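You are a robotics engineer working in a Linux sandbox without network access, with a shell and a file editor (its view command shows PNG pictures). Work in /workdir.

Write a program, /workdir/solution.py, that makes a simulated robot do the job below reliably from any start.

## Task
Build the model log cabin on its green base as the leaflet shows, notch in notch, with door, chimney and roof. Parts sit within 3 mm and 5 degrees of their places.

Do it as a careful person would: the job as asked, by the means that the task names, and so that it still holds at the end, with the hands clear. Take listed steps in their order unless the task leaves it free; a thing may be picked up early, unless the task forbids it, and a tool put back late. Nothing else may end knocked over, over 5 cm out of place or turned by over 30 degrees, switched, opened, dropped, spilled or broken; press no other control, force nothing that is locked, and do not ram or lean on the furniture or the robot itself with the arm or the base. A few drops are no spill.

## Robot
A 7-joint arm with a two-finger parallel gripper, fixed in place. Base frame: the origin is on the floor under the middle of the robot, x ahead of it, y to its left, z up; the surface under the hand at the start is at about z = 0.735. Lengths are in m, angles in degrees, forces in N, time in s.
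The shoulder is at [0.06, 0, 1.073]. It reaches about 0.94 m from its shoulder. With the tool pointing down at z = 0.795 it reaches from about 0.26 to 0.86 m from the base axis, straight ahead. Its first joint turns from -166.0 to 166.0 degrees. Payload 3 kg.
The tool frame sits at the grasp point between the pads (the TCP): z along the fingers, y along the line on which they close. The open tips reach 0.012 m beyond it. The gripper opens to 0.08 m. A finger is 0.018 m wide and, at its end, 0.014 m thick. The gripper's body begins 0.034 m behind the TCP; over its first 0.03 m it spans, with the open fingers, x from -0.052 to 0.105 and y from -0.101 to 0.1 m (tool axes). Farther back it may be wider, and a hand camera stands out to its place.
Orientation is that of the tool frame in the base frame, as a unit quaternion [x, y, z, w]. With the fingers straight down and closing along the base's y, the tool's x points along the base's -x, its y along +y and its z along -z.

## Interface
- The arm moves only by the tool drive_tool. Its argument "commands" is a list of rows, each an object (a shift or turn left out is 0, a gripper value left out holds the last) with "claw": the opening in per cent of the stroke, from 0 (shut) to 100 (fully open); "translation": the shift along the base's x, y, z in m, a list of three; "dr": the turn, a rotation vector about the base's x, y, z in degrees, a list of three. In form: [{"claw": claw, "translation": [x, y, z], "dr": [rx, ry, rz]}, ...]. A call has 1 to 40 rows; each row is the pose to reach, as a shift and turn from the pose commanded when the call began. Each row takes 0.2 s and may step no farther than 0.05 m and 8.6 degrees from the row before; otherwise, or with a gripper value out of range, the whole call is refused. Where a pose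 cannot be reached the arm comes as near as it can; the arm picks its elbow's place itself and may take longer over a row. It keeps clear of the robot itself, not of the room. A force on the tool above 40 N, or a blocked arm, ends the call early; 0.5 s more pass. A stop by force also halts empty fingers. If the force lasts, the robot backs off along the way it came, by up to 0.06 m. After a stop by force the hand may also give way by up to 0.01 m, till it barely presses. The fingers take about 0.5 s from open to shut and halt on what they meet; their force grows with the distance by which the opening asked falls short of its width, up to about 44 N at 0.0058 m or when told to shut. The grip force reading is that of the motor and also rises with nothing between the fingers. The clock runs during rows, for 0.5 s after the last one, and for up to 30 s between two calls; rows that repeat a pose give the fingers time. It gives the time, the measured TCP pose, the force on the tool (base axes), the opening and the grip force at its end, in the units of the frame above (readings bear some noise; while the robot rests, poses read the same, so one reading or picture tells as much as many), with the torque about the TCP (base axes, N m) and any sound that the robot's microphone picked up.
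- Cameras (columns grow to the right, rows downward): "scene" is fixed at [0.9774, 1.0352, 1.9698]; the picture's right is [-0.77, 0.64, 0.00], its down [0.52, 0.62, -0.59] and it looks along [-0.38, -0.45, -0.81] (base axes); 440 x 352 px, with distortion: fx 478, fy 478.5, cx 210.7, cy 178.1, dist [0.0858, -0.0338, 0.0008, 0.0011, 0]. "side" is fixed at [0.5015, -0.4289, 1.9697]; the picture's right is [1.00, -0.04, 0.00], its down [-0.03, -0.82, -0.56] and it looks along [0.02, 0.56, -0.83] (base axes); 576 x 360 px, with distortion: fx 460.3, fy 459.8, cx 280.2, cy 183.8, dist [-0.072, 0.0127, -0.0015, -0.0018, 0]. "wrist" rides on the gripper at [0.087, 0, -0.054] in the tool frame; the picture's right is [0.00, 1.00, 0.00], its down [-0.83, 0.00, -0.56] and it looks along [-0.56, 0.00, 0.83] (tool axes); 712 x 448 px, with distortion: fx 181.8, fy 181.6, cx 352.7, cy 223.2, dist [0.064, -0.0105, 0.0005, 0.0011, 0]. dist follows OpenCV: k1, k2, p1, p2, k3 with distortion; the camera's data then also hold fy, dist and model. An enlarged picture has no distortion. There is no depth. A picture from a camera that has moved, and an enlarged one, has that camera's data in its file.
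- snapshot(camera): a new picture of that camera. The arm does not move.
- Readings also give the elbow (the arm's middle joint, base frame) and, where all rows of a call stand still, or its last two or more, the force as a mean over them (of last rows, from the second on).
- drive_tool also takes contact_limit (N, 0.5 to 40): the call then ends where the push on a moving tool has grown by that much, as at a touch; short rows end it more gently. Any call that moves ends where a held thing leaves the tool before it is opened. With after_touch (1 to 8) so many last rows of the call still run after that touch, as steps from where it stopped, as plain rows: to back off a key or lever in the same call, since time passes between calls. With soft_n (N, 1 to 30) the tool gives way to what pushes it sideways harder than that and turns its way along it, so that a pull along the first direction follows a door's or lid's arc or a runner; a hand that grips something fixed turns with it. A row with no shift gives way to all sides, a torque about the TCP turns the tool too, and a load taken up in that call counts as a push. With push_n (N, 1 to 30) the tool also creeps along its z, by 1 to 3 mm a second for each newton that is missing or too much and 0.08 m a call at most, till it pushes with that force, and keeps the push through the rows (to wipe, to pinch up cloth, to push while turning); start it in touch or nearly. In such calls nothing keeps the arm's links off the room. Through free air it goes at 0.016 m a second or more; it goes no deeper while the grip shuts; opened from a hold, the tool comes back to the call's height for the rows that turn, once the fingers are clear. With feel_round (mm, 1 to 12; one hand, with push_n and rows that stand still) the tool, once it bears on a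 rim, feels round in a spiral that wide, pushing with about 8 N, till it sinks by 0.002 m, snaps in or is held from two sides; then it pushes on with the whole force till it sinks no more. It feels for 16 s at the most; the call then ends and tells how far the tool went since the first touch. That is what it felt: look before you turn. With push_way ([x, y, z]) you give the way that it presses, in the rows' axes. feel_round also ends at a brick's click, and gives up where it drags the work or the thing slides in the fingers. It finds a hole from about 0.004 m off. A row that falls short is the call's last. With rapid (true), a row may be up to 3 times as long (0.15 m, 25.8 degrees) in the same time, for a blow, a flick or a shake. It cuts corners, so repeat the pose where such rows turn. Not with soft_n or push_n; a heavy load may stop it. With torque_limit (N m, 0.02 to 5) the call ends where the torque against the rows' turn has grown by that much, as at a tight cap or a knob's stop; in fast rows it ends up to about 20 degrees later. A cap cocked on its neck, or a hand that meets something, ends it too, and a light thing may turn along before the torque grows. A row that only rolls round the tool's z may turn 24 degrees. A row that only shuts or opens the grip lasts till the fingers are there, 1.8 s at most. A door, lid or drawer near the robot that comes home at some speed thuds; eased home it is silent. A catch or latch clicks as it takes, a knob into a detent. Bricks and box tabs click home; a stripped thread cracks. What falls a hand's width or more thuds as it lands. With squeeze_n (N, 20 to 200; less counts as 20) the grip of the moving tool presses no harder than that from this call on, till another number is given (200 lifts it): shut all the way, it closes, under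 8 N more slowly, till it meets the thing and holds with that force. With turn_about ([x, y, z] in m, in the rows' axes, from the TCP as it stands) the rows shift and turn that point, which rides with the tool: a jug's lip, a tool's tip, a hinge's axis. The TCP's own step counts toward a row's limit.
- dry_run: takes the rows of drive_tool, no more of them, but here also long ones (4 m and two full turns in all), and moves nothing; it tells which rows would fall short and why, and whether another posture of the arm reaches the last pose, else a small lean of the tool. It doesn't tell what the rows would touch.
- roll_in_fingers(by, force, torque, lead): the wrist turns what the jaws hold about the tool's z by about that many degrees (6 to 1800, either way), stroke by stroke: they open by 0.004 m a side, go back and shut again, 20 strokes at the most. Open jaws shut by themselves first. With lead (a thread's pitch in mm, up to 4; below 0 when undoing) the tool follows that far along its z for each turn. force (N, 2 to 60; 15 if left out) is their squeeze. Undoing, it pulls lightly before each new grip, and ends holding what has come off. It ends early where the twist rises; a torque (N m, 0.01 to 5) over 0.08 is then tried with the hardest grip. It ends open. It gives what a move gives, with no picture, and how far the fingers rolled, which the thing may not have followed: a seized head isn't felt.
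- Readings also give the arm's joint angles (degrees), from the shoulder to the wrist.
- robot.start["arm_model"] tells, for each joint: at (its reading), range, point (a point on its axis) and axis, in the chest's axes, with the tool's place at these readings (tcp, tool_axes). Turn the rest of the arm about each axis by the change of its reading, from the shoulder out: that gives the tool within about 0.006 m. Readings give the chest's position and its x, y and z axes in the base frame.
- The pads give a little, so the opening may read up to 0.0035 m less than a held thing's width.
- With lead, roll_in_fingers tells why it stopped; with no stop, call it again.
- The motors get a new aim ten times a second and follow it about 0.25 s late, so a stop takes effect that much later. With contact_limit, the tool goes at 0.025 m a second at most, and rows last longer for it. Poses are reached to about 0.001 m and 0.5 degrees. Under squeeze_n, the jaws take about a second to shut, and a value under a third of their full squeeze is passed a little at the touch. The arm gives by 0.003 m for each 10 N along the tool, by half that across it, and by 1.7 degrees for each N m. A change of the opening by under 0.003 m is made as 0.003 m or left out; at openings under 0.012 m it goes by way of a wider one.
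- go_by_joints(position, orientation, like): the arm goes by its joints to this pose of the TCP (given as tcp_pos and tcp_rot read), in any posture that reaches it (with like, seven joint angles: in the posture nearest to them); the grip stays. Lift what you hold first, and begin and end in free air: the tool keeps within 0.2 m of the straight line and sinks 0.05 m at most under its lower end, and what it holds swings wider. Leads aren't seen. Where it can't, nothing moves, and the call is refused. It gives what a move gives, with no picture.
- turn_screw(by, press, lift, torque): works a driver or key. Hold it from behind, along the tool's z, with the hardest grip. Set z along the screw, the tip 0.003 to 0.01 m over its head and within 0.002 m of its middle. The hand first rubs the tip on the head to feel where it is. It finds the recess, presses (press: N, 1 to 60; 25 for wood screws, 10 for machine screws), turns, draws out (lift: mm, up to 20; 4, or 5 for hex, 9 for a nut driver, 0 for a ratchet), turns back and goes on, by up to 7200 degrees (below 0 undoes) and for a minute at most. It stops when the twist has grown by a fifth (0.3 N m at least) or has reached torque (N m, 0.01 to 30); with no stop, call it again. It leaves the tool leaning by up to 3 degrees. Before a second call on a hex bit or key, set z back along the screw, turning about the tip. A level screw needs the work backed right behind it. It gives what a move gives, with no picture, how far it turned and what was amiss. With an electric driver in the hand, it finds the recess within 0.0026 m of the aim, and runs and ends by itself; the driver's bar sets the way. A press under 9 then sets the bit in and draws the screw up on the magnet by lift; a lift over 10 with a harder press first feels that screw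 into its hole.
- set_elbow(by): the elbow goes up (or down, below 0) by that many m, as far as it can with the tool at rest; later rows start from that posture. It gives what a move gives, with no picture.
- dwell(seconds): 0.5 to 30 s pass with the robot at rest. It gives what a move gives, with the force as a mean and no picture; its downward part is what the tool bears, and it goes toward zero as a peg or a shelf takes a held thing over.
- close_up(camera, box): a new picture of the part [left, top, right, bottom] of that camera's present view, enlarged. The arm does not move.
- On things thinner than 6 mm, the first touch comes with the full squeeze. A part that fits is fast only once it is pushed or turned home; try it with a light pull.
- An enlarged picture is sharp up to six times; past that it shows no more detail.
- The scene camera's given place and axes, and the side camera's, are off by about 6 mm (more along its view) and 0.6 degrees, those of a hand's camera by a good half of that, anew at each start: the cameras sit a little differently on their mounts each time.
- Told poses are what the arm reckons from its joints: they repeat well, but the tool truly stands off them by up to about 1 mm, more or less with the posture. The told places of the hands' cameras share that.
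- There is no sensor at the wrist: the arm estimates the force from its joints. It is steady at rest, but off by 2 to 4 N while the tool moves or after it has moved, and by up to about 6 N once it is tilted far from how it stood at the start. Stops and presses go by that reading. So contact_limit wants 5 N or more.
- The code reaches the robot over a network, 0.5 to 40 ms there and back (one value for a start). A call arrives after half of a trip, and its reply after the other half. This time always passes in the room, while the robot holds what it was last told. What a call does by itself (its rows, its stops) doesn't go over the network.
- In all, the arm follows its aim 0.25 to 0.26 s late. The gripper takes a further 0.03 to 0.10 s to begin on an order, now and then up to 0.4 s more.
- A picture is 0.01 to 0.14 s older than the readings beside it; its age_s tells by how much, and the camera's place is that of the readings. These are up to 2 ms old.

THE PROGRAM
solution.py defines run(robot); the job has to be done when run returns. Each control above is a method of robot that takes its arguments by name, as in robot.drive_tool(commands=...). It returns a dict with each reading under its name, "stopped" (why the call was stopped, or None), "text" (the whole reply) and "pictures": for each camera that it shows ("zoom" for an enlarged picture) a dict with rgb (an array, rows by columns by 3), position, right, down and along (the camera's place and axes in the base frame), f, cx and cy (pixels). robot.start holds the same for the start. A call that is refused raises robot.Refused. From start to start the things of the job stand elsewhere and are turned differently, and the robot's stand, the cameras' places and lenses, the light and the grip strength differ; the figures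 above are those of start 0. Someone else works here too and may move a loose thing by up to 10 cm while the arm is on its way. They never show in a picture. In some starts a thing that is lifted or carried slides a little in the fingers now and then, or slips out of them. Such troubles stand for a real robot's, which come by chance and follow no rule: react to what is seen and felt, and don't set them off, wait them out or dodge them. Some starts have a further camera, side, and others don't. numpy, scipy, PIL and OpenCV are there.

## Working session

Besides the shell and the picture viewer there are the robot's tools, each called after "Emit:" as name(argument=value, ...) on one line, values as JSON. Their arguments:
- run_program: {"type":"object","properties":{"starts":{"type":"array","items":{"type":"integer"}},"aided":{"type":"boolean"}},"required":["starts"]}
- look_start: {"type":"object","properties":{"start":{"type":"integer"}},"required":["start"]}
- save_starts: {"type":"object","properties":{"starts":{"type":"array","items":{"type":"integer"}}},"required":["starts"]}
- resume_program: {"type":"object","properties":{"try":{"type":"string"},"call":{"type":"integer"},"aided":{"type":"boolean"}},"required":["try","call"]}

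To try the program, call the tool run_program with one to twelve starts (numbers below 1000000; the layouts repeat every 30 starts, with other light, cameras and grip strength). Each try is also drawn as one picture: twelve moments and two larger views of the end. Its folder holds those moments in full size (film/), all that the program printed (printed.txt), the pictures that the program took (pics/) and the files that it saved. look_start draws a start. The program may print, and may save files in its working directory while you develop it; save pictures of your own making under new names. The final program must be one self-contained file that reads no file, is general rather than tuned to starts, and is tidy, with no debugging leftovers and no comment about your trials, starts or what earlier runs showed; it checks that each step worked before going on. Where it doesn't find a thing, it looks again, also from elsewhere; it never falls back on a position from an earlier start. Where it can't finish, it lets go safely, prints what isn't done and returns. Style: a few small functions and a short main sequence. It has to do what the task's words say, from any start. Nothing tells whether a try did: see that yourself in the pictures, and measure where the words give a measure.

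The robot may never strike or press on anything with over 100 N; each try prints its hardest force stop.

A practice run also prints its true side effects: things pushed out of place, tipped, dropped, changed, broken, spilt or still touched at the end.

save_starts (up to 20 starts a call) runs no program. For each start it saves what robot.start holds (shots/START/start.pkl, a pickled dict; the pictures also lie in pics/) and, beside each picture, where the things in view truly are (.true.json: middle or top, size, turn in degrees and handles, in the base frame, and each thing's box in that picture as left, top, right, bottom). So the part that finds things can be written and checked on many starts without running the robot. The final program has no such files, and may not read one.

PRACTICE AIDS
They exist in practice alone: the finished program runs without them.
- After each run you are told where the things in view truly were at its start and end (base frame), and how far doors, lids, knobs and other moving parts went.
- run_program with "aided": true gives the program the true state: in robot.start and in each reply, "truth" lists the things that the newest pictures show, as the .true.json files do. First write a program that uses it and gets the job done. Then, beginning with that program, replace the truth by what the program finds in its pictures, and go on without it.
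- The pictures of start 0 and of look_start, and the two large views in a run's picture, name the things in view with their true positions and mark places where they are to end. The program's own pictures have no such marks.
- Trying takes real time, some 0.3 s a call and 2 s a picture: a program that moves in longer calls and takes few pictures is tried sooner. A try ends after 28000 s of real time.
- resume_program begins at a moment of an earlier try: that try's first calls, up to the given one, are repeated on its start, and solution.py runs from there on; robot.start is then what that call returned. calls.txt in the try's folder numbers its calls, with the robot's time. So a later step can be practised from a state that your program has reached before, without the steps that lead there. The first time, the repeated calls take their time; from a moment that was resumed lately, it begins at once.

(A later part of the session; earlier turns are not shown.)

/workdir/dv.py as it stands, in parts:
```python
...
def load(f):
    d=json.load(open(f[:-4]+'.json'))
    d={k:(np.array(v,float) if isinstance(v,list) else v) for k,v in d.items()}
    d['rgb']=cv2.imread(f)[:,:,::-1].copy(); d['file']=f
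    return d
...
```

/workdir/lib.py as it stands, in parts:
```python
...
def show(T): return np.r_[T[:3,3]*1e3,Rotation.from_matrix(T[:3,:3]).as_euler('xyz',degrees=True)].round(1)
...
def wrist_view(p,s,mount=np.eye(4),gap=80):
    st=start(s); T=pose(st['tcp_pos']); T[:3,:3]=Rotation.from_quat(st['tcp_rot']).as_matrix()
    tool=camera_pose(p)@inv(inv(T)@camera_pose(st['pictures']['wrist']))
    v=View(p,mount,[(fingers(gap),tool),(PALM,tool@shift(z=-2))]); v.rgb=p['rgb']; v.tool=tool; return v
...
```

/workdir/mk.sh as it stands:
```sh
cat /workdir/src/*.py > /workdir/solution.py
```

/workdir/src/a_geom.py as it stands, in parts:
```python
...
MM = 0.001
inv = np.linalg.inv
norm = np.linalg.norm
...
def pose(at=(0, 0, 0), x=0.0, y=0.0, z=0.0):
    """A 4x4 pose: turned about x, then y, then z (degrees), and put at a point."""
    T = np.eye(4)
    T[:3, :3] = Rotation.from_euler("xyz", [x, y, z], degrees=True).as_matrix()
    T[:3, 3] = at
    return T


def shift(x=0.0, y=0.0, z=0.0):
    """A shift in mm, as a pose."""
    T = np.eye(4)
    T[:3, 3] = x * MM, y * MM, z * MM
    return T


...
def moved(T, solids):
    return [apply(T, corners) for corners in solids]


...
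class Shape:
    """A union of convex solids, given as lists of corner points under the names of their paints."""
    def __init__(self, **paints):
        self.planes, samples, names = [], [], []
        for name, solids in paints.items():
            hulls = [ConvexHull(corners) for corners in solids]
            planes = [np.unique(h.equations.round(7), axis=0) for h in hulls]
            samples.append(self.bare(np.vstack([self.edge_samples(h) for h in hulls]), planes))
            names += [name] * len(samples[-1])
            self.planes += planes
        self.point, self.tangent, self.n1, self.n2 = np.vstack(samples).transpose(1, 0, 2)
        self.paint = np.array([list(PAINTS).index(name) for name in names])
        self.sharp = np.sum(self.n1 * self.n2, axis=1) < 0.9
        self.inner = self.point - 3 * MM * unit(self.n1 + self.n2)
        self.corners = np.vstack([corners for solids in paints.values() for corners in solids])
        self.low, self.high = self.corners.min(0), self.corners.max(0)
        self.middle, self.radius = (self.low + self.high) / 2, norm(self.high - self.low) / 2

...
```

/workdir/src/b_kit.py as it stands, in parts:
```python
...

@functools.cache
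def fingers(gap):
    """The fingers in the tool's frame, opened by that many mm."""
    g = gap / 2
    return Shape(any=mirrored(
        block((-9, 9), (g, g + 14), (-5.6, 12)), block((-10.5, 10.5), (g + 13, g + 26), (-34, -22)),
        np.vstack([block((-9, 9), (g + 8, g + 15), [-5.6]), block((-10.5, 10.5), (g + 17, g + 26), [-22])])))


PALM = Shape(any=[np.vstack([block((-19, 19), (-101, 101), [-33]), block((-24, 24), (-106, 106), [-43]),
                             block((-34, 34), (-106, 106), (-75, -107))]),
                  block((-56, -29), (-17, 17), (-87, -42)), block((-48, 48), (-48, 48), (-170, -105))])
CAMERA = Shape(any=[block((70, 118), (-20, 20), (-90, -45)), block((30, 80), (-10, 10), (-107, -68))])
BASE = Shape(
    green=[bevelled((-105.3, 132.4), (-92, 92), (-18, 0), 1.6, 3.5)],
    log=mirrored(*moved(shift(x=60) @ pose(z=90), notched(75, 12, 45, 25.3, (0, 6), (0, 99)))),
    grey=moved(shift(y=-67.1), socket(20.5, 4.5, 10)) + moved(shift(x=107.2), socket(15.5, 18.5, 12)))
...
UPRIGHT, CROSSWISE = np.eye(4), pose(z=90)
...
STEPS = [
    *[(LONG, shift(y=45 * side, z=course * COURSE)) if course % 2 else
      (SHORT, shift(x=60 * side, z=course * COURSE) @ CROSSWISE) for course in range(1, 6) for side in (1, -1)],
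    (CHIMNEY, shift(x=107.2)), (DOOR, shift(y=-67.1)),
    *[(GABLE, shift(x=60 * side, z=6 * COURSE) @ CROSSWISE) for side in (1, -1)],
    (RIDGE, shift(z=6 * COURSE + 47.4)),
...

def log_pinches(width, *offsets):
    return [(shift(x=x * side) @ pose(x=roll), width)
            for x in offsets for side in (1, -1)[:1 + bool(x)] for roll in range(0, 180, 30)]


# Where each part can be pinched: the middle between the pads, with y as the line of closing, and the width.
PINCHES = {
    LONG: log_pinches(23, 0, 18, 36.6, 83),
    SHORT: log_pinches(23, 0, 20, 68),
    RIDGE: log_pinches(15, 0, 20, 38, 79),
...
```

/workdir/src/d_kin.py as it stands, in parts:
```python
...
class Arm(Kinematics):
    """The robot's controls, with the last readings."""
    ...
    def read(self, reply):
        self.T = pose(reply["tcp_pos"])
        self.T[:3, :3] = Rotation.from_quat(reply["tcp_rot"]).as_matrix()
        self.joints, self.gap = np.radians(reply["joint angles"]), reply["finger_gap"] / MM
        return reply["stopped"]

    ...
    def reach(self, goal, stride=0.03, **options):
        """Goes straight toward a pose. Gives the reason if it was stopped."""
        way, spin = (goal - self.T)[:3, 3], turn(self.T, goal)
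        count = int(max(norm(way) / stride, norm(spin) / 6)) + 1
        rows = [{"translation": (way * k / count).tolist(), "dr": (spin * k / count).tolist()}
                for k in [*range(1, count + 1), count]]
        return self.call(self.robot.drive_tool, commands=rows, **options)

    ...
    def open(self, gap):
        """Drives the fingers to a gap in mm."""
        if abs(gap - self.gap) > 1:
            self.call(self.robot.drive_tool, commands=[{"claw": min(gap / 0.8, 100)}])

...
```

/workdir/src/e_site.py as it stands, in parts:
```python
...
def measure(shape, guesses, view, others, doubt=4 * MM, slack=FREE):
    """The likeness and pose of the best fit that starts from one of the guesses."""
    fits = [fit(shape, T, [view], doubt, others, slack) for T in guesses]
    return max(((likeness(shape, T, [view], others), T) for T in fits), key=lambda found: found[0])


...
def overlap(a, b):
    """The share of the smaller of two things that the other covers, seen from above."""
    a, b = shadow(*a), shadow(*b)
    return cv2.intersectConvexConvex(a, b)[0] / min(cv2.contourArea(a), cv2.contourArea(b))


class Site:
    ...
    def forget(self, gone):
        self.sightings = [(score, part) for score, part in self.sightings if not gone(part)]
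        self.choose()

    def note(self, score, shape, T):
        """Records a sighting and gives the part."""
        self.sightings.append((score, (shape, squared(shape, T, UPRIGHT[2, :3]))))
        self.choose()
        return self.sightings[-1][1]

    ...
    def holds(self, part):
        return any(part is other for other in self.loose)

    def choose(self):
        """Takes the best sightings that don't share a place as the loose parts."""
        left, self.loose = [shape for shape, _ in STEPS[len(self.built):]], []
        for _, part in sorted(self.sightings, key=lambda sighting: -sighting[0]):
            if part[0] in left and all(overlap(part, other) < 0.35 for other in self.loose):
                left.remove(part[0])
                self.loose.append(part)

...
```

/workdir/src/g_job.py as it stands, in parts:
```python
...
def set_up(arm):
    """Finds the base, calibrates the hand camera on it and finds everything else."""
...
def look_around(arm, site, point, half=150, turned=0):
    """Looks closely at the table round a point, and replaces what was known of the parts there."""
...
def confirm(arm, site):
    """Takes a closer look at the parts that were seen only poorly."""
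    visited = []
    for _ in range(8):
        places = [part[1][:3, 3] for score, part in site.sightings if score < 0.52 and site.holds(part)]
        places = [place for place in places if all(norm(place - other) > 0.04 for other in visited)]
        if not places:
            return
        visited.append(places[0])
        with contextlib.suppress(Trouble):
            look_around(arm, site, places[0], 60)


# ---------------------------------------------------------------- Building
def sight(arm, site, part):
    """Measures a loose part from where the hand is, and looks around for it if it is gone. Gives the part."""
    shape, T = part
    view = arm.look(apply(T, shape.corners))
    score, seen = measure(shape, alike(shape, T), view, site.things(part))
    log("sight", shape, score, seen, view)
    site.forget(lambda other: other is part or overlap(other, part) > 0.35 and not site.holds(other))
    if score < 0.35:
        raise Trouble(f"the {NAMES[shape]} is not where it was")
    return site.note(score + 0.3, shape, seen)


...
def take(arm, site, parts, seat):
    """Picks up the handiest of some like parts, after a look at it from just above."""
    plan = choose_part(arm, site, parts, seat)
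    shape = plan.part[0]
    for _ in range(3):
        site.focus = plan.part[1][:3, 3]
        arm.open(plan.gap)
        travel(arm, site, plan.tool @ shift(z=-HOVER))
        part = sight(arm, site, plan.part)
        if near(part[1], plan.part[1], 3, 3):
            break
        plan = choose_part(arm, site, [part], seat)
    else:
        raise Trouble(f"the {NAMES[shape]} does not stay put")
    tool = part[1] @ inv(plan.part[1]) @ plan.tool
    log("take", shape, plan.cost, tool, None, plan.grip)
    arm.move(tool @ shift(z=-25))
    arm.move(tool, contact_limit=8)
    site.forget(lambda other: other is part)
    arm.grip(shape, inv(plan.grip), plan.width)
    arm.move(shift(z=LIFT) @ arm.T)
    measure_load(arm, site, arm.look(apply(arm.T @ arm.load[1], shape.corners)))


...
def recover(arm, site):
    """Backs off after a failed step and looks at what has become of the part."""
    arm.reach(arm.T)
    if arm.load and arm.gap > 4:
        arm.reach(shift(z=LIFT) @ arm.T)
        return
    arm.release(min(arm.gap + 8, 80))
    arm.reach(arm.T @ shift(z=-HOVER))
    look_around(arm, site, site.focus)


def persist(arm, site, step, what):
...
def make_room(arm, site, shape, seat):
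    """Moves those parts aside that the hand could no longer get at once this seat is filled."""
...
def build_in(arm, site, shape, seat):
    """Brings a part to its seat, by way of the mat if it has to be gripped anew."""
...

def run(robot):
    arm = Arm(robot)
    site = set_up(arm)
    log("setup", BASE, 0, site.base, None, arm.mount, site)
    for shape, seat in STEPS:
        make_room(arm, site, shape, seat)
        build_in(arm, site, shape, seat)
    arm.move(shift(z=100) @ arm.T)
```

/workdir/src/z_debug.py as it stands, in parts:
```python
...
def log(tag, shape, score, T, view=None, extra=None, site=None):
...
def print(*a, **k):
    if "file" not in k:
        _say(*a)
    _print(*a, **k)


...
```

```bash
cd /workdir && python - <<'E'
p='src/b_kit.py'; s=open(p).read()
s=s.replace('''

# Where each part can be pinched''','''

def end_pinches(x):
    """Pinches of a log's end piece, with one finger in the notch."""
    return [(pose(x=roll) @ shift(x=x * side, z=11.7) @ CROSSWISE, 17.3) for side in (1, -1) for roll in (0, 180)]


# Where each part can be pinched''')
s=s.replace("LONG: log_pinches(23, 0, 18, 36.6, 83),","LONG: log_pinches(23, 0, 18, 36.6, 83) + end_pinches(81.35),")
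s=s.replace("SHORT: log_pinches(23, 0, 20, 68),","SHORT: log_pinches(23, 0, 20, 68) + end_pinches(66.35),")
open(p,'w').write(s)

p='src/e_site.py'; s=open(p).read()
s=s.replace('''    def note(self''','''    def weed(self):
        """Drops the sightings that are poor or were outdone."""
        self.sightings = [(score, part) for score, part in self.sightings if score > 0.33 and self.holds(part)]
        self.choose()

    def note(self''')
open(p,'w').write(s)

p='src/g_job.py'; s=open(p).read()
s=s.replace('''        if not places:
            return
        visited.append(places[0])
        with contextlib.suppress(Trouble):
            look_around(arm, site, places[0], 60)
''','''        if not places:
            break
        visited.append(places[0])
        with contextlib.suppress(Trouble):
            look_around(arm, site, places[0], 60)
    site.weed()
''')
s=s.replace("    site.forget(lambda other: other is part or overlap(other, part) > 0.35 and not site.holds(other))\n","    site.forget(lambda other: other is part)\n")
s=s.replace("    look_around(arm, site, site.focus)\n","    look_around(arm, site, site.focus)\n    site.weed()\n")
a=s.index("def run(robot)")
s=s[:a]+'''def build(arm, site):
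    for shape, seat in STEPS[len(site.built):]:
        make_room(arm, site, shape, seat)
        build_in(arm, site, shape, seat)


def run(robot):
    arm = Arm(robot)
    site = set_up(arm)
    log("setup", BASE, 0, site.base, None, arm.mount, site)
    try:
        build(arm, site)
    except Trouble as trouble:
        print(f"Not done: {trouble}")
    arm.reach(shift(z=100) @ arm.T)
'''
open(p,'w').write(s)
E
sh mk.sh; python t15.py 16 | cut -c1-150
```

```text
== 16
LONG [-227.5 -120.    -6.     0.    -0.1    0.1] lean 0 0 39.0 [ -0.   0.   4. 180.   0.   0.]  (3, 2) 0.6s
LONG [-228.3   29.8   -5.8 -180.    -0.1   -0.1] lean 0 0 39.0 [-36.6   0.   -4.    0.    0.    0. ]  (3, 4) 1.2s
SHORT [ 252.4 -119.6   -5.9    0.     0.2    0.2] lean 0 0 39.0 [ -0.   0.   4. 180.   0.   0.]  (16, 2) 0.5s
SHORT [ 294.6 -172.9   -4.2   -0.     2.1  176.5] lean 2 0 39.0 [ -0.   0.   4. 180.   0. 180.]  (14, 4) 0.6s
LONG [-227.5  -70.2   -5.9 -180.    -0.2    0. ] lean 0 0 39.0 [ 0.  0. -4.  0.  0.  0.]  (28, 2) 0.5s
LONG [-228.3  -20.    -5.9 -180.    -0.2   -0. ] lean 0 0 39.0 [ 0.  0. -4.  0.  0.  0.]  (28, 2) 0.4s
SHORT [252.3 -69.6  -6.1   0.    0.    0. ] lean 0 0 39.0 [-68.   0.   4. 180.   0.   0.]  (40, 2) 0.4s
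SHORT [252.6 -20.2  -5.7   0.   -0.3  -0. ] lean 0 0 30.0 [-68.   0.   4. 180.   0.   0.]  (40, 4) 0.5s
LONG [-286.7 -225.9  -14.1   -0.    -0.8  171.8] lean 1 0 33.0 [-36.6   0.    4.  180.    0.  180. ]  (61, 2) 0.4s
LONG [-228.1   80.    -6.     0.    -0.1   -0.1] lean 0 0 33.3 [-81.4  -0.   19.7 180.    0.  -90. ]  (53, 4) 0.3s
CHIMNEY [432.1  80.3 -17.9   0.1   0.1 147.8] lean 30 30 46 [  0.    2.  108.5 180.   30.   90. ]  (43, 2) 0.5s
DOOR [-379.6   50.5  -17.9    1.2    0.  -179.2] lean 1 0 56 [ -0.   4.  52. 180.   0.  90.]  (73, 2) 1.0s
GABLE [252.3  29.8  -6.1   0.4   0.    0. ] lean 0 0 30.5 [-36.   0.  29. 180.   0.   0.]  (105, 4) 1.2s
GABLE [252.3  79.8  -6.    0.9  -0.2   0. ] lean 1 0 30.5 [ -0.   0.  35. 180.   0.   0.]  (135, 2) 0.5s
RIDGE [ -34.6 -220.7  -18.8   -0.    -0.8  172.6] lean 1 0 22 [-38.   0.   8. 180.   0. 180.]  (146, 2) 0.4s
PANEL [443.6 -71.9  -9.8   1.4   2.4 105.6] lean 28 41 28 [ -4.    0.   21.9 180.   30.  180. ]  (137, 2) 2.3s
PANEL [-432.3 -104.8  -13.5  -22.3   -0.2   89.3] lean 22 29 28 [ -0.   0.  19. 180.   0. 180.]  (123, 4) 0.6s
```

Emit:
run_program(starts=[0,16], aided=true)

```text
start 0: the program ran to its end; ended at 613 s after 472 calls; force stops 0; side effects: cabin roof0 is still touched; picture: runs/016_start0/film.png
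truly, at the start (base frame, m): model cabin base middle [0.541, 0.418, 0.759], turned -45.0 degrees; long toy log middle [0.25, 0.469, 0.756], turned -45.0 degrees; long toy log middle [0.285, 0.504, 0.756], turned -45.0 degrees; short toy log middle [0.589, 0.13, 0.756], turned -45.0 degrees; short toy log middle [0.624, 0.165, 0.756], turned -45.0 degrees; long toy log middle [0.32, 0.54, 0.756], turned -45.0 degrees; long toy log middle [0.356, 0.575, 0.756], turned -45.0 degrees; short toy log middle [0.66, 0.2, 0.756], turned -45.0 degrees; short toy log middle [0.695, 0.236, 0.756], turned -45.0 degrees; long toy log middle [0.391, 0.61, 0.756], turned -45.0 degrees; long toy log middle [0.348, 0.802, 0.752], turned -80.0 degrees; toy gable middle [0.73, 0.271, 0.775], turned -45.0 degrees; toy roof panel middle [0.177, 0.723, 0.752], turned 125.0 degrees; toy gable middle [0.766, 0.306, 0.775], turned -45.0 degrees; toy roof panel middle [0.725, 0.05, 0.756], turned -128.0 degrees; toy ridge pole middle [0.426, 0.306, 0.752], turned -45.0 degrees
truly, at the end (base frame, m): model cabin base middle [0.54, 0.418, 0.759], turned -45.0 degrees; long toy log middle [0.499, 0.396, 0.799], turned -45.0 degrees; long toy log middle [0.563, 0.46, 0.774], turned -45.0 degrees; short toy log middle [0.488, 0.471, 0.786], turned -135.0 degrees; short toy log middle [0.573, 0.386, 0.786], turned -135.0 degrees; long toy log middle [0.563, 0.46, 0.823], turned -45.0 degrees; long toy log middle [0.563, 0.46, 0.799], turned -45.0 degrees; short toy log middle [0.488, 0.471, 0.811], turned -135.0 degrees; short toy log middle [0.573, 0.386, 0.811], turned -135.0 degrees; long toy log middle [0.499, 0.396, 0.774], turned -45.0 degrees; long toy log middle [0.5, 0.396,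 0.823], turned 135.0 degrees; toy gable middle [0.488, 0.47, 0.855], turned -135.0 degrees; toy roof panel middle [0.564, 0.461, 1.062], turned 134.0 degrees; toy gable middle [0.574, 0.385, 0.855], turned -135.0 degrees; toy roof panel middle [0.565, 0.461, 0.872], turned -45.0 degrees; toy ridge pole middle [0.531, 0.428, 0.883], turned -45.0 degrees
Trying again: the chimney does not hold still in the fingers
Trying again: the fingers have no room to set the roof panel down
Trying again: the roof panel does not go down
Trying again: the fingers have no room to set the roof panel down
Trying again: the fingers have no room to set the roof panel down
Trying again: the roof panel does not go down
Trying again: the fingers have no room to set the roof panel down
Trying again: the roof panel does not go down
Trying again: the fingers have no room to set the roof panel down
Trying again: there is no place for the roof panel
Trying again: there is no place for the roof panel
Trying again: there is no place for the roof panel
Not done: could not seat the roof panel

start 16: the program ran to its end; ended at 643 s after 490 calls; force stops 0; side effects: none; picture: runs/016_start16/film.png
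truly, at the start (base frame, m): model cabin base middle [0.678, -0.087, 0.759], turned -90.0 degrees; long toy log middle [0.452, 0.214, 0.747], turned 82.0 degrees; long toy log middle [0.558, 0.155, 0.756], turned -90.0 degrees; short toy log middle [0.505, -0.367, 0.756], turned -94.0 degrees; short toy log middle [0.558, -0.325, 0.756], turned -90.0 degrees; long toy log middle [0.608, 0.155, 0.756], turned -90.0 degrees; long toy log middle [0.658, 0.155, 0.756], turned -90.0 degrees; short toy log middle [0.608, -0.325, 0.756], turned -90.0 degrees; short toy log middle [0.658, -0.325, 0.756], turned -90.0 degrees; long toy log middle [0.708, 0.155, 0.756], turned -90.0 degrees; long toy log middle [0.758, 0.155, 0.756], turned -90.0 degrees; toy gable middle [0.708, -0.325, 0.775], turned -90.0 degrees; toy roof panel middle [0.573, 0.362, 0.754], turned 179.0 degrees; toy gable middle [0.758, -0.325, 0.775], turned -90.0 degrees; toy roof panel middle [0.606, -0.517, 0.756], turned -164.0 degrees; toy ridge pole middle [0.457, -0.038, 0.743], turned 83.0 degrees
truly, at the end (base frame, m): model cabin base middle [0.678, -0.087, 0.759], turned -90.0 degrees; long toy log middle [0.633, -0.073, 0.823], turned 90.0 degrees; long toy log middle [0.723, -0.073, 0.799], turned -90.0 degrees; short toy log middle [0.678, -0.013, 0.786], turned 180.0 degrees; short toy log middle [0.678, -0.133, 0.786], turned 180.0 degrees; long toy log middle [0.633, -0.073, 0.774], turned -90.0 degrees; long toy log middle [0.633, -0.073, 0.799], turned -90.0 degrees; short toy log middle [0.678, -0.133, 0.811], turned -179.0 degrees; short toy log middle [0.678, -0.013, 0.811], turned -179.0 degrees; long toy log middle [0.723, -0.073, 0.774], turned -90.0 degrees; long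 toy log middle [0.723, -0.073, 0.823], turned -90.0 degrees; toy gable middle [0.679, -0.134, 0.855], turned -180.0 degrees; toy roof panel middle [0.573, 0.362, 0.754], turned 179.0 degrees; toy gable middle [0.679, -0.014, 0.855], turned 180.0 degrees; toy roof panel middle [0.606, -0.517, 0.756], turned -164.0 degrees; toy ridge pole middle [0.679, -0.072, 0.886], turned 90.0 degrees
Trying again: no ridge pole is in sight
Trying again: no ridge pole is in sight
Trying again: no ridge pole is in sight
Trying again: no ridge pole is in sight
Trying again: there is no free way
Trying again: there is no free way
Trying again: there is no free way
Trying again: there is no free way
Trying again: there is no free way
Not done: could not seat the ridge pole
```

```bash
cd /workdir; grep -A200 "sight chimney" runs/016_start0/log.txt | cut -c1-140 | head -75; echo; grep -A22 "sight ridge" runs/016_start16/log.txt | cut -c1-140 | head -24
```

```text
c264 sight chimney 0.75 [408.9  31.5 -17.    0.1   0.2 114.5]  pic62
c266 sight chimney 0.75 [408.9  31.9 -16.9   0.   -0.1 114.3]  pic63
c266 take chimney 0.28 [409.1  31.9  92.1 180.    0.1 -65.7] [ -0.   0. 109. 180.   0. 180.] 
c271 load chimney 0.73 [409.3  32.1  23.3   0.1  -0.1 113.9] [-0.2 -0.3 -0.1 -0.1 -0.2  0.2] pic64
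c276 load chimney 0.6 [ 113.3    0.6   23.3    0.1    2.1 -179.5] [ 1.1  0.2  0.6  0.1  2.1 -0.1] pic65
c276 base  0.44 [ 2.1  0.2  1.2  0.1  0.1 -0.1] [ 1.9 -0.3  2.   0.   0.  -0.1] pic65
c278 load chimney 0.75 [103.8   0.7  26.6  -0.   -2.5 179.7] [-0.7  0.1 -0.1 -0.2 -2.3  0. ] pic66
c278 base  0.53 [ 0.8  0.2  1.3  0.1  0.2 -0.1] [-1.3 -0.   0.1  0.   0.  -0.1] pic66
c280 load chimney 0.57 [ 113.8    0.3   25.7   -0.3    2.4 -179.7] [ 0.5  0.4 -0.1  0.2  2.6 -0.2] pic67
c280 base  0.64 [-0.6 -0.3  1.4  0.1  0.2  0. ] [-1.4 -0.5  0.1  0.   0.1  0.1] pic67
c282 load chimney 0.75 [100.4  -1.   26.6  -0.   -2.9 179.3] [-0.4 -0.6 -0.2 -0.1 -2.7  0.5] pic68
c282 base  0.58 [-0.4 -0.   0.8  0.1  0.2  0. ] [ 0.1  0.3 -0.6  0.  -0.  -0. ] pic68
c283 Trying again: the chimney does not hold still in the fingers
c288 load chimney 0.74 [ 106.    -0.7   25.2   -0.3   -0.2 -179.4] [ 0.1  0.  -0.1 -0.1  0.  -0.5] pic69
c288 base  0.59 [-0.2 -0.   1.6  0.2  0.3 -0. ] [ 0.2 -0.   0.8  0.   0.  -0. ] pic69
c291 down chimney None [ 107.3   -0.7    0.9    0.2   -0.2 -179.7] [ 0.2 -0.1  0.3 -0.4  0.  -0.3] 
c294 base  0.61 [-0.4 -0.2  0.8  0.2  0.2 -0. ] [-0.2 -0.1 -0.8  0.  -0.1 -0. ] pic70
c294 seated chimney 0.77 [ 108.1   -0.9    0.9    0.1    0.2 -179.7] [-1.3  0.6  0.4  0.3  0.4  0.3] pic70
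c299 sight door 0.78 [-379.9   52.3  -18.6   -0.    -0.1 -179.9]  pic71
c299 take door 0.4 [-379.8   48.3   33.4  179.9    0.   -89.9] [ -0.   4.  52. 180.   0.  90.] 
c304 load door 0.76 [-379.4   53.8   22.7   -1.7   -0.2  179.7] [ 0.1 -0.1 -1.1  0.2 -1.7  0.2] pic72
c309 load door 0.69 [  -0.3  -68.1   25.6    0.3    0.3 -179.8] [ 0.5 -0.1  0.   0.1  0.4 -0.2] pic73
c309 base  0.5 [ 0.3  0.2 -0.3  0.2  0.1  0.1] [ 0.7  0.4 -1.2 -0.  -0.   0.1] pic73
c312 down door None [  0.2 -66.6   0.1  -0.2   0.1 179.8] [-0.2  0.4 -0.6  0.2 -0.1  0.3] 
c315 base  0.51 [ 0.   0.1 -0.2  0.2  0.2  0.1] [-0.3 -0.1  0.1 -0.   0.  -0. ] pic74
c315 seated door 0.78 [   0.1  -68.2    0.1    0.3    0.  -179.8] [0.  1.2 0.4 0.5 0.2 0.2] pic74
c321 sight gable 0.67 [252.   79.9  -6.8   0.    0.    0.1]  pic75
c321 take gable 0.85 [ 216.    79.8   22.2 -180.     0.     0.1] [-36.   0.  29. 180.   0.   0.] 
c326 load gable 0.56 [251.3  79.3  33.2  -0.4  -0.   -0.3] [-1.1  0.1  0.2 -0.3 -0.1 -0. ] pic76
c330 load gable 0.6 [ 60.   -0.1  98.   -0.5   0.3 -90.4] [-0.1 -0.3  0.  -0.3 -0.1 -0.1] pic77
c330 base  0.49 [ 0.3 -0.   0.3  0.1  0.1  0. ] [ 0.3 -0.2  0.5 -0.1 -0.  -0.1] pic77
c333 down gable None [ 59.9  -0.1  74.6   0.1  -0.1 -89.9] [-0.1  0.7 -0.5  0.2  0.2 -0.1] 
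c336 base  0.47 [0.1 0.  0.3 0.  0.1 0. ] [-0.2  0.1 -0.1 -0.  -0.   0. ] pic78
c336 seated gable 0.61 [ 60.1  -0.7  73.3  -0.    0.  -90.2] [ 0.7 -0.2 -0.7  0.1  0.  -0.2] pic78
c340 sight gable 0.62 [251.9  29.7  -6.9  -0.    0.1   0. ]  pic79
c340 take gable 0.31 [251.9  29.7  28.1 180.    0.1   0. ] [ -0.   0.  35. 180.   0.   0.] 
c345 load gable 0.49 [251.6  30.2  32.9  -0.   -0.4   0. ] [ 0.3  0.   0.5 -0.1  0.8 -0.1] pic80
c351 load gable 0.55 [-59.4   0.1  98.4  -0.3  -0.1 -90. ] [-0.4 -0.1  0.1 -0.2  0.2 -0. ] pic81
c351 base  0.52 [-0.  -0.1  0.4  0.1  0.1  0.1] [-0.1 -0.1  0.1  0.   0.   0.1] pic81
c354 down gable None [-60.1  -0.4  74.7  -0.2  -0.1 -90. ] [-0.   0.3 -0.4 -0.   0.2  0.1] 
c357 base  0.51 [-0.2  0.3  0.4  0.1  0.2  0.1] [-0.2  0.4  0.1  0.   0.  -0.1] pic82
c357 seated gable 0.57 [-60.2  -0.3  73.6  -0.2   0.  -90.1] [ 0.4 -0.2 -0.8 -0.  -0.  -0.1] pic82
c362 sight ridge pole 0.64 [-326.1 -123.8   -9.6    5.7   -0.    -0.3]  pic83
c362 take ridge pole 0.55 [-326.1 -123.8   -1.6  180.    -0.    -0.3] [ -0.   0.   8. 180.   0.   0.] 
c367 load ridge pole 0.6 [-327.  -123.6   30.6   -2.1   -0.1   -0.4] [-0.  -0.6  0.3 -2.3  0.2 -0.1] pic84
c372 load ridge pole 0.54 [  0.5  -0.  146.9   4.8   0.1  -0. ] [0.3 0.8 0.  4.7 0.1 0. ] pic85
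c372 base  0.55 [0.4 0.1 1.  0.1 0.2 0. ] [ 0.6 -0.2  0.6  0.  -0.  -0.1] pic85
c375 down ridge pole None [  0.6   0.6 122.5   0.1   0.6   0.5] [-0.  -0.7 -0.3  0.  -0.4 -0.5] 
c378 base  0.52 [0.2 0.1 1.  0.1 0.1 0. ] [-0.2  0.  -0.  -0.  -0.  -0. ] pic86
c378 seated ridge pole 0.62 [  0.6   0.5 121.4   1.7  -0.2   0.4] [ 0.1  0.6 -0.7  1.7 -0.3  0.4] pic86
c383 sight roof panel 0.72 [ 405.2 -129.9  -12.     0.    -0.2   96.5]  pic87
c385 sight roof panel 0.75 [ 404.9 -130.   -12.4    0.2   -0.2   96.5]  pic88
c385 take roof panel 0.82 [ 405.  -130.     6.6  179.8    0.2  -83.5] [ -0.   0.  19. 180.   0. 180.] 
c390 load roof panel 0.72 [ 405.6 -130.4   28.1    0.    -0.2   96.4] [ 0.4 -0.2 -0.2  0.2  0.  -0.2] pic89
c395 load roof panel 0.59 [  1.7  46.7 136.4  21.6  -0.1 179.9] [-0.5 -0.2 -0.3  0.2  0.2  0.1] pic90
c395 base  0.56 [0.2 0.4 1.4 0.1 0.1 0.3] [ 0.   0.3  0.4 -0.   0.   0.3] pic90
c398 down roof panel None [   0.9   45.9  111.3   22.    -0.  -179.6] [ 0.6  0.1 -0.4 -0.1  0.2 -0.1] 
c401 base  0.48 [-0.4  1.5  1.4  0.1  0.1 -0.1] [-0.6  1.1  0.  -0.  -0.  -0.4] pic91
c401 seated roof panel 0.66 [   0.6   44.5  104.1   28.4   -0.3 -179.8] [-0.7 -0.3 -2.9 -0.5  0.   0.4] pic91
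c406 sight roof panel 0.79 [-458.3  -42.   -16.8   -0.1    5.4  170.3]  pic92
c406 take roof panel 1.24 [-460.5  -41.7    6.1 -179.9   -5.4   -9.7] [ -0.   0.  23. 180.   0. 180.] 
c411 load roof panel 0.68 [-457.6  -42.4   22.9   -0.4    5.3  170.3] [ 0.5 -0.1 -0.5  0.  -0.4 -0.1] pic93
c416 load roof panel 0.39 [   1.1   47.9  139.5   23.9    2.1 -179.6] [-0.5 -0.2 -3.2 -2.1  2.4  0. ] pic94
c416 base  0.58 [-0.5  0.8  2.   0.   0.1 -0. ] [-0.1 -0.7  0.6 -0.   0.   0.1] pic94
c416 Trying again: the fingers have no room to set the roof panel down
c421 load roof panel 0.7 [ -0.6  47.5 137.2  12.9  -2.7 179.4] [ 0.1 -0.   3.2  2.1 -2.3 -0.1] pic95
c421 base  0.45 [ 0.4 -0.6  1.5  0.   0.1  0.7] [ 0.8 -1.4 -0.5 -0.   0.   0.8] pic95
c423 load roof panel 0.67 [   0.    45.6  140.9   14.8    0.2 -179.3] [-0.  -0.1 -0.   0.1  0.  -0. ] pic96
c423 base  0.6 [-0.3  0.9  2.1  0.   0.1 -0. ] [-0.7  1.5  0.6 -0.  -0.  -0.8] pic96
c425   ! drive_tool stopped in row 2: the force on the tool changed by as much as was aske [0.5, 4.2, 1.1] 0.0106 []
c425 down roof panel stopped in row 2: the force on the tool  [  -0.6   47.8  128.7   14.7   -0.4 -179.7] [ -0.4   2.9 -12.6   0.2  -0.2  -0
c425 Trying again: the roof panel does not go down
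c430 load roof panel 0.44 [   0.6   48.2  139.5   22.     2.1 -179.6] [-0.2 -0.3 -3.   0.1  2.2  0.2] pic97
c430 base  0.59 [-0.8  1.8  2.3  0.   0.1 -0.4] [-0.5  0.9  0.2 -0.   0.  -0.4] pic97
c430 Trying again: the fingers have no room to set the roof panel down

c326 sight ridge pole 0.64 [ -34.9 -220.9  -18.5   -0.3    0.2  172.6]  pic72
c327 sight ridge pole 0.64 [ -35.  -221.   -18.5   -0.8    0.2  172.6]  pic73
c327 take ridge pole 1.13 [   2.7 -225.9  -10.3  180.    -0.2   -7.4] [-38.   0.   8. 180.   0. 180.] 
c332 load ridge pole 0.48 [ -34.5 -221.3   21.6    2.2    0.1  172.6] [ 0.6 -0.4 -0.4 -2.2 -0.2  0.3] pic74
c336 load ridge pole 0.45 [  -0.1   -0.5  145.8    0.6    0.2 -179.5] [ 0.2  0.  -0.1 -0.5  0.3 -0.2] pic75
c336 base  0.63 [-0.   1.8  3.5 -0.1  0.  -0.1] [ 0.1  1.5  3.5  0.   0.  -0.2] pic75
c339 down ridge pole None [   0.3    2.1  125.7    0.2   -0.4 -180. ] [ 0.3 -0.1 -0.8 -0.  -0.4 -0.1] 
c342 base  0.61 [-0.2  0.1  0.6 -0.1  0.  -0.1] [-0.2 -1.6 -2.9 -0.  -0.   0. ] pic76
c342 seated ridge pole 0.6 [  0.    1.8 125.1   1.7   0.4 179.9] [-0.3 -1.4  3.3  1.6  0.4  0. ] pic76
c345 sight ridge pole 0.71 [ -0.5   1.9 124.6  -0.    0.4 180. ]  pic77
c345 take ridge pole 0.29 [ -0.5   1.9 128.6 180.   -0.4  -0. ] [ -0.   0.   4. 180.   0. 180.] 
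c350 load ridge pole 0.51 [ -0.6   1.8 164.2  -3.7   0.  180. ] [-0.3  0.4  0.3  3.8 -0.2 -0.1] pic78
c352 load ridge pole 0.51 [  0.2   0.2 147.   -1.3   0.2 180. ] [ 0.1 -0.3 -0.1  1.5  0.2  0. ] pic79
c352 base  0.64 [-1.2  1.6  3.4 -0.1  0.  -0. ] [-1.   1.5  2.8  0.  -0.   0.1] pic79
c355 down ridge pole None [ -1.1   1.6 125.2  -0.2  -0.2 180. ] [ 0.1  0.3 -0.6  0.3 -0.2  0. ] 
c358 base  0.59 [-0.3  0.1  0.6 -0.1 -0.   0. ] [ 0.9 -1.5 -2.9  0.  -0.   0. ] pic80
c358 seated ridge pole 0.64 [ -1.1   1.3 124.7 -20.5   0.4 179.8] [  0.8  -1.    2.9 -20.6   0.4  -0.2] pic80
c362 sight ridge pole 0.43 [  1.5  -0.9 126.8   0.7   0.9 179.4]  pic81
c365 sight ridge pole 0.58 [  0.7   1.2 127.9   4.2   1.9 179.9]  pic82
c365 take ridge pole 0.31 [  0.5   1.2 131.9 180.   -1.9  -0.1] [ -0.   0.   4. 180.   0. 180.] 
c370 load ridge pole 0.52 [ -0.9   1.2 164.7  -2.3   0.2 179.9] [-1.3  0.2  2.7  2.4 -1.4 -0. ] pic83
c372 load ridge pole 0.5 [  0.3   0.2 146.8  -3.9   0.3 180. ] [ 0.1  0.5 -0.   4.1  0.1  0.1] pic84
c372 base  0.67 [-0.9  1.3  3.5 -0.1 -0.   0. ] [-0.6  1.3  2.9  0.   0.   0. ] pic84
c375 down ridge pole None [ -0.6   1.6 125.2   0.2  -0.3 180. ] [ 0.4 -0.1 -0.5 -0.1 -0.3  0.1] 
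```

```bash
cd /workdir && tail -22 runs/016_start16/log.txt | cut -c1-130; python - <<'E'
p='src/a_geom.py'; s=open(p).read()
s=s.replace("        self.planes, samples, names = [], [], []\n","        self.paints, self.planes, samples, names = paints, [], [], []\n")
open(p,'w').write(s)
p='src/b_kit.py'; s=open(p).read()
s=s.replace('''

def log_pinches''','''

@functools.cache
def cabin(steps):
    """The base with that many of the leaflet's steps done, as one shape."""
    paints = collections.defaultdict(list)
    for shape, seat in [(BASE, UPRIGHT), *STEPS[:steps]]:
        for name, solids in shape.paints.items():
            paints[name] += moved(seat, solids)
    return Shape(**paints)


def log_pinches''')
open(p,'w').write(s)
E
cat > t19.py <<'E'
exec(open('lib.py').read())
run=sys.argv[1]; s=int(run.split('start')[1]); L=pickle.load(open(f'runs/{run}/log.pkl','rb')); files=sorted(glob.glob(f'runs/{run}/pics/*zoom.png'))
B=pickle.load(open(f'runs/{run}/snaps.pkl','rb'))[0]['base']; n=0; rows=[]
for i,(tag,k,T,m,VT) in enumerate(L):
    if tag=='base':
        o=[(globals()[l[1]],l[2]) for l in L if l[3]==m and l[0] in('load','seated')]
        if n>=int(sys.argv[2]) and n<15+(s==0):
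            v=wrist_view(load(files[m]),s,gap=24); v.T=VT; t0=time.time(); C=cabin(n); t1=time.time()
            r=[measure(C,[B],v,o,2*MM,sl) for sl in ((.02,.02,.002,1e-4,1e-4,.1),(.02,.02,1e-5,1e-4,1e-4,.1))]
            print(m,n,show(inv(B)@T)[[0,1,2,5]],*[f'{sc:.2f} {show(inv(B)@F)[[0,1,2,5]]}' for sc,F in r],f'{t1-t0:.1f} {time.time()-t1:.1f}s')
    if tag=='seated' and n<17 and norm((inv(B)@T-STEPS[n][1])[:3,3])<.0045 and not(k=='RIDGE' and s==16): n+=1
E
python t19.py 016_start0 7 > tmp/a.txt & python t19.py 016_start16 8 > tmp/b.txt; wait; cat tmp/a.txt; echo; head -22 tmp/b.txt
```

```text
c355 down ridge pole None [ -1.1   1.6 125.2  -0.2  -0.2 180. ] [ 0.1  0.3 -0.6  0.3 -0.2  0. ] 
c358 base  0.59 [-0.3  0.1  0.6 -0.1 -0.   0. ] [ 0.9 -1.5 -2.9  0.  -0.   0. ] pic80
c358 seated ridge pole 0.64 [ -1.1   1.3 124.7 -20.5   0.4 179.8] [  0.8  -1.    2.9 -20.6   0.4  -0.2] pic80
c362 sight ridge pole 0.43 [  1.5  -0.9 126.8   0.7   0.9 179.4]  pic81
c365 sight ridge pole 0.58 [  0.7   1.2 127.9   4.2   1.9 179.9]  pic82
c365 take ridge pole 0.31 [  0.5   1.2 131.9 180.   -1.9  -0.1] [ -0.   0.   4. 180.   0. 180.] 
c370 load ridge pole 0.52 [ -0.9   1.2 164.7  -2.3   0.2 179.9] [-1.3  0.2  2.7  2.4 -1.4 -0. ] pic83
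c372 load ridge pole 0.5 [  0.3   0.2 146.8  -3.9   0.3 180. ] [ 0.1  0.5 -0.   4.1  0.1  0.1] pic84
c372 base  0.67 [-0.9  1.3  3.5 -0.1 -0.   0. ] [-0.6  1.3  2.9  0.   0.   0. ] pic84
c375 down ridge pole None [ -0.6   1.6 125.2   0.2  -0.3 180. ] [ 0.4 -0.1 -0.5 -0.1 -0.3  0.1] 
c378 base  0.63 [-0.3  0.   0.6 -0.1 -0.   0. ] [ 0.6 -1.3 -2.9  0.  -0.  -0. ] pic85
c378 seated ridge pole 0.64 [ -0.6   1.4 125.5   0.5   0.8 179.9] [ 0.3 -1.2  3.7  0.5  0.8 -0.1] pic85
c398 Trying again: no ridge pole is in sight
c419 Trying again: no ridge pole is in sight
c445 Trying again: no ridge pole is in sight
c473 Trying again: no ridge pole is in sight
c476 Trying again: there is no free way
c479 Trying again: there is no free way
c482 Trying again: there is no free way
c485 Trying again: there is no free way
c487 Trying again: there is no free way
c489 Not done: could not seat the ridge pole
47 7 [-0.1 -2.1 -0.1  0.2] 0.49 [-0.  -0.3 -0.3 -0. ] 0.48 [-0.1 -0.4 -0.  -0. ] 0.7 0.7s
48 7 [-0.  -1.1  0.   0.1] 0.49 [ 0.1  0.  -0.1 -0.1] 0.49 [ 0.1 -0.  -0.  -0. ] 0.0 0.8s
49 7 [ 0.  -0.1 -0.4  0.1] 0.56 [ 0.  -0.2 -0.3 -0. ] 0.55 [-0.  -0.3 -0.   0. ] 0.0 0.8s
53 8 [ 0.4  0.3  0.1 -0.1] 0.58 [-0.   0.1  0.3 -0.1] 0.57 [-0.1  0.   0.  -0.1] 1.3 0.8s
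54 8 [ 0.   0.6  0.3 -0.1] 0.58 [-0.2  0.4  0.4 -0.1] 0.58 [-0.2  0.4  0.  -0.1] 0.0 0.8s
57 9 [ 0.6  0.5 -1.1  0. ] 0.49 [ 0.2  0.4 -0.9 -0. ] 0.45 [-0.1  0.  -0.   0. ] 1.4 1.3s
58 9 [ 0.7  0.3 -0.8  0.1] 0.51 [ 0.2  0.1 -0.6  0. ] 0.49 [-0.  -0.2 -0.   0. ] 0.0 1.2s
59 9 [ 0.3  0.4 -0.3  0.1] 0.45 [-0.2  0.2 -0.1  0. ] 0.45 [-0.3  0.1 -0.   0. ] 0.0 1.3s
60 9 [ 0.4  0.4 -0.6  0. ] 0.47 [-0.   0.2 -0.3 -0. ] 0.47 [-0.2  0.1 -0.  -0. ] 0.0 1.8s
61 9 [ 0.2  0.5 -0.8  0.1] 0.46 [-0.1  0.4 -0.6  0.1] 0.44 [-0.3  0.3 -0.   0.1] 0.0 1.2s
65 10 [ 2.1  0.2  1.2 -0.1] 0.48 [-0.6  0.3 -0.3 -0.1] 0.48 [-0.5  0.3 -0.  -0.1] 1.8 1.0s
66 10 [ 0.8  0.2  1.3 -0.1] 0.52 [-0.6  0.  -0.6  0. ] 0.51 [-0.2  0.2 -0.  -0.1] 0.0 0.9s
67 10 [-0.6 -0.3  1.4  0. ] 0.51 [-0.8 -0.  -0.2 -0.1] 0.51 [-0.7 -0.  -0.  -0.1] 0.0 1.0s
68 10 [-0.4 -0.   0.8  0. ] 0.48 [-0.9  0.2 -0.7  0. ] 0.47 [-0.5  0.2 -0.  -0. ] 0.0 1.2s
69 10 [-0.2 -0.   1.6 -0. ] 0.51 [-0.7  0.1 -0.3 -0. ] 0.51 [-0.5  0.2 -0.  -0.1] 0.0 1.3s
70 10 [-0.4 -0.2  0.8 -0. ] 0.46 [-0.5  0.1 -0.2 -0. ] 0.46 [-0.4  0.  -0.  -0. ] 0.0 1.7s
73 11 [ 0.3  0.2 -0.3  0.1] 0.31 [-0.   0.  -0.1  0. ] 0.32 [-0.  -0.1 -0.   0. ] 1.8 1.7s
74 11 [ 0.   0.1 -0.2  0.1] 0.33 [-0.1  0.1  0.  -0. ] 0.33 [-0.1  0.1  0.  -0. ] 0.0 1.5s
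77 12 [ 0.3 -0.   0.3  0. ] 0.50 [ 0.5 -0.1  0.3 -0.1] 0.50 [ 0.5 -0.1  0.  -0.1] 1.9 2.0s
78 12 [0.1 0.  0.3 0. ] 0.52 [ 0.3  0.   0.3 -0.1] 0.52 [ 0.3  0.1  0.  -0. ] 0.0 1.8s
81 13 [-0.  -0.1  0.4  0.1] 0.46 [ 0.2 -0.1  0.  -0.1] 0.46 [ 0.2 -0.1  0.  -0.1] 2.3 4.0s
82 13 [-0.2  0.3  0.4  0.1] 0.46 [ 0.1  0.2  0.  -0.1] 0.46 [ 0.1  0.2  0.  -0.1] 0.0 4.6s
85 14 [0.4 0.1 1.  0. ] 0.53 [ 0.3 -0.2 -0.4 -0. ] 0.52 [ 0.4 -0.2 -0.  -0. ] 2.5 4.2s
86 14 [0.2 0.1 1.  0. ] 0.57 [ 0.2 -0.  -0.2  0.1] 0.57 [ 0.3 -0.  -0.   0.1] 0.0 4.8s
90 15 [0.2 0.4 1.4 0.3] 0.58 [ 0.2  0.6 -0.2  0.1] 0.57 [ 0.2  0.7 -0.   0.1] 0.8 1.5s
91 15 [-0.4  1.5  1.4 -0.1] 0.58 [-0.   0.5 -0.1  0. ] 0.58 [-0.   0.5 -0.   0. ] 0.0 1.8s

49 8 [-0.3  0.5  0.2  0. ] 0.60 [-0.2  0.4  0.   0. ] 0.60 [-0.2  0.4  0.   0. ] 0.8 1.0s
50 8 [-0.3  0.4  0.4 -0. ] 0.61 [-0.4  0.3  0.1  0. ] 0.61 [-0.4  0.3  0.   0. ] 0.0 1.2s
54 9 [-0.4  0.  -0.4  0.1] 0.54 [-0.5  0.2 -0.4  0. ] 0.53 [-0.4  0.1 -0.   0.1] 1.0 1.1s
55 9 [-0.4 -0.1 -0.4  0. ] 0.48 [-0.4 -0.1 -0.5 -0. ] 0.48 [-0.3 -0.2 -0.  -0. ] 0.0 1.3s
58 10 [-0.1 -0.2 -0.8 -0. ] 0.49 [-0.3 -0.2 -0.8  0.1] 0.44 [-0.  -0.8 -0.   0.1] 1.4 1.3s
59 10 [-0.3 -0.2 -0.3  0.1] 0.49 [-0.5 -0.1 -0.4  0.1] 0.48 [-0.4 -0.3 -0.   0.1] 0.0 1.6s
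62 11 [-0.   0.5 -0.6  0. ] 0.38 [ 0.   0.5 -0.2  0. ] 0.37 [ 0.   0.4 -0.   0. ] 1.0 1.4s
63 11 [-0.2  0.4 -0.6  0.1] 0.39 [-0.   0.4 -0.2 -0. ] 0.39 [-0.   0.3 -0.  -0. ] 0.0 1.3s
66 12 [-0.2 -0.1 -0.2  0.1] 0.53 [ 0.1 -0.   0.  -0. ] 0.53 [ 0.1  0.   0.  -0. ] 1.5 1.7s
67 12 [-0.3 -0.1 -0.1  0.1] 0.61 [ 0.   0.  -0.1 -0. ] 0.61 [ 0. -0. -0. -0.] 0.0 1.8s
70 13 [-0.3  0.1  0.3  0.1] 0.52 [-0.  -0.1 -0.1 -0. ] 0.52 [-0.  -0.1 -0.  -0. ] 1.8 2.9s
71 13 [-0.2  0.2 -0.1  0.1] 0.48 [ 0.2  0.  -0.4 -0. ] 0.47 [ 0.  -0.1 -0.  -0. ] 0.0 4.2s
75 14 [-0.   1.8  3.5 -0.1] 0.53 [ 0.1  0.2 -0.8 -0.1] 0.51 [ 0.4  0.2 -0.  -0. ] 2.0 2.9s
76 14 [-0.2  0.1  0.6 -0.1] 0.53 [-0.1  0.1 -0.5 -0. ] 0.52 [ 0.   0.1 -0.  -0. ] 0.0 5.1s
79 14 [-1.2  1.6  3.4 -0. ] 0.54 [ 0.   0.5 -0.7 -0. ] 0.52 [ 0.1  0.4 -0.  -0. ] 0.0 4.9s
80 14 [-0.3  0.1  0.6  0. ] 0.58 [-0.   0.1 -0.6 -0. ] 0.56 [ 0.1  0.1 -0.  -0. ] 0.0 3.5s
84 14 [-0.9  1.3  3.5  0. ] 0.55 [ 0.   0.1 -0.9  0. ] 0.52 [ 0.1  0.1 -0.   0. ] 0.0 4.9s
85 14 [-0.3  0.   0.6  0. ] 0.59 [ 0.   0.1 -0.6 -0. ] 0.58 [ 0.1  0.1 -0.  -0. ] 0.0 4.8s
```

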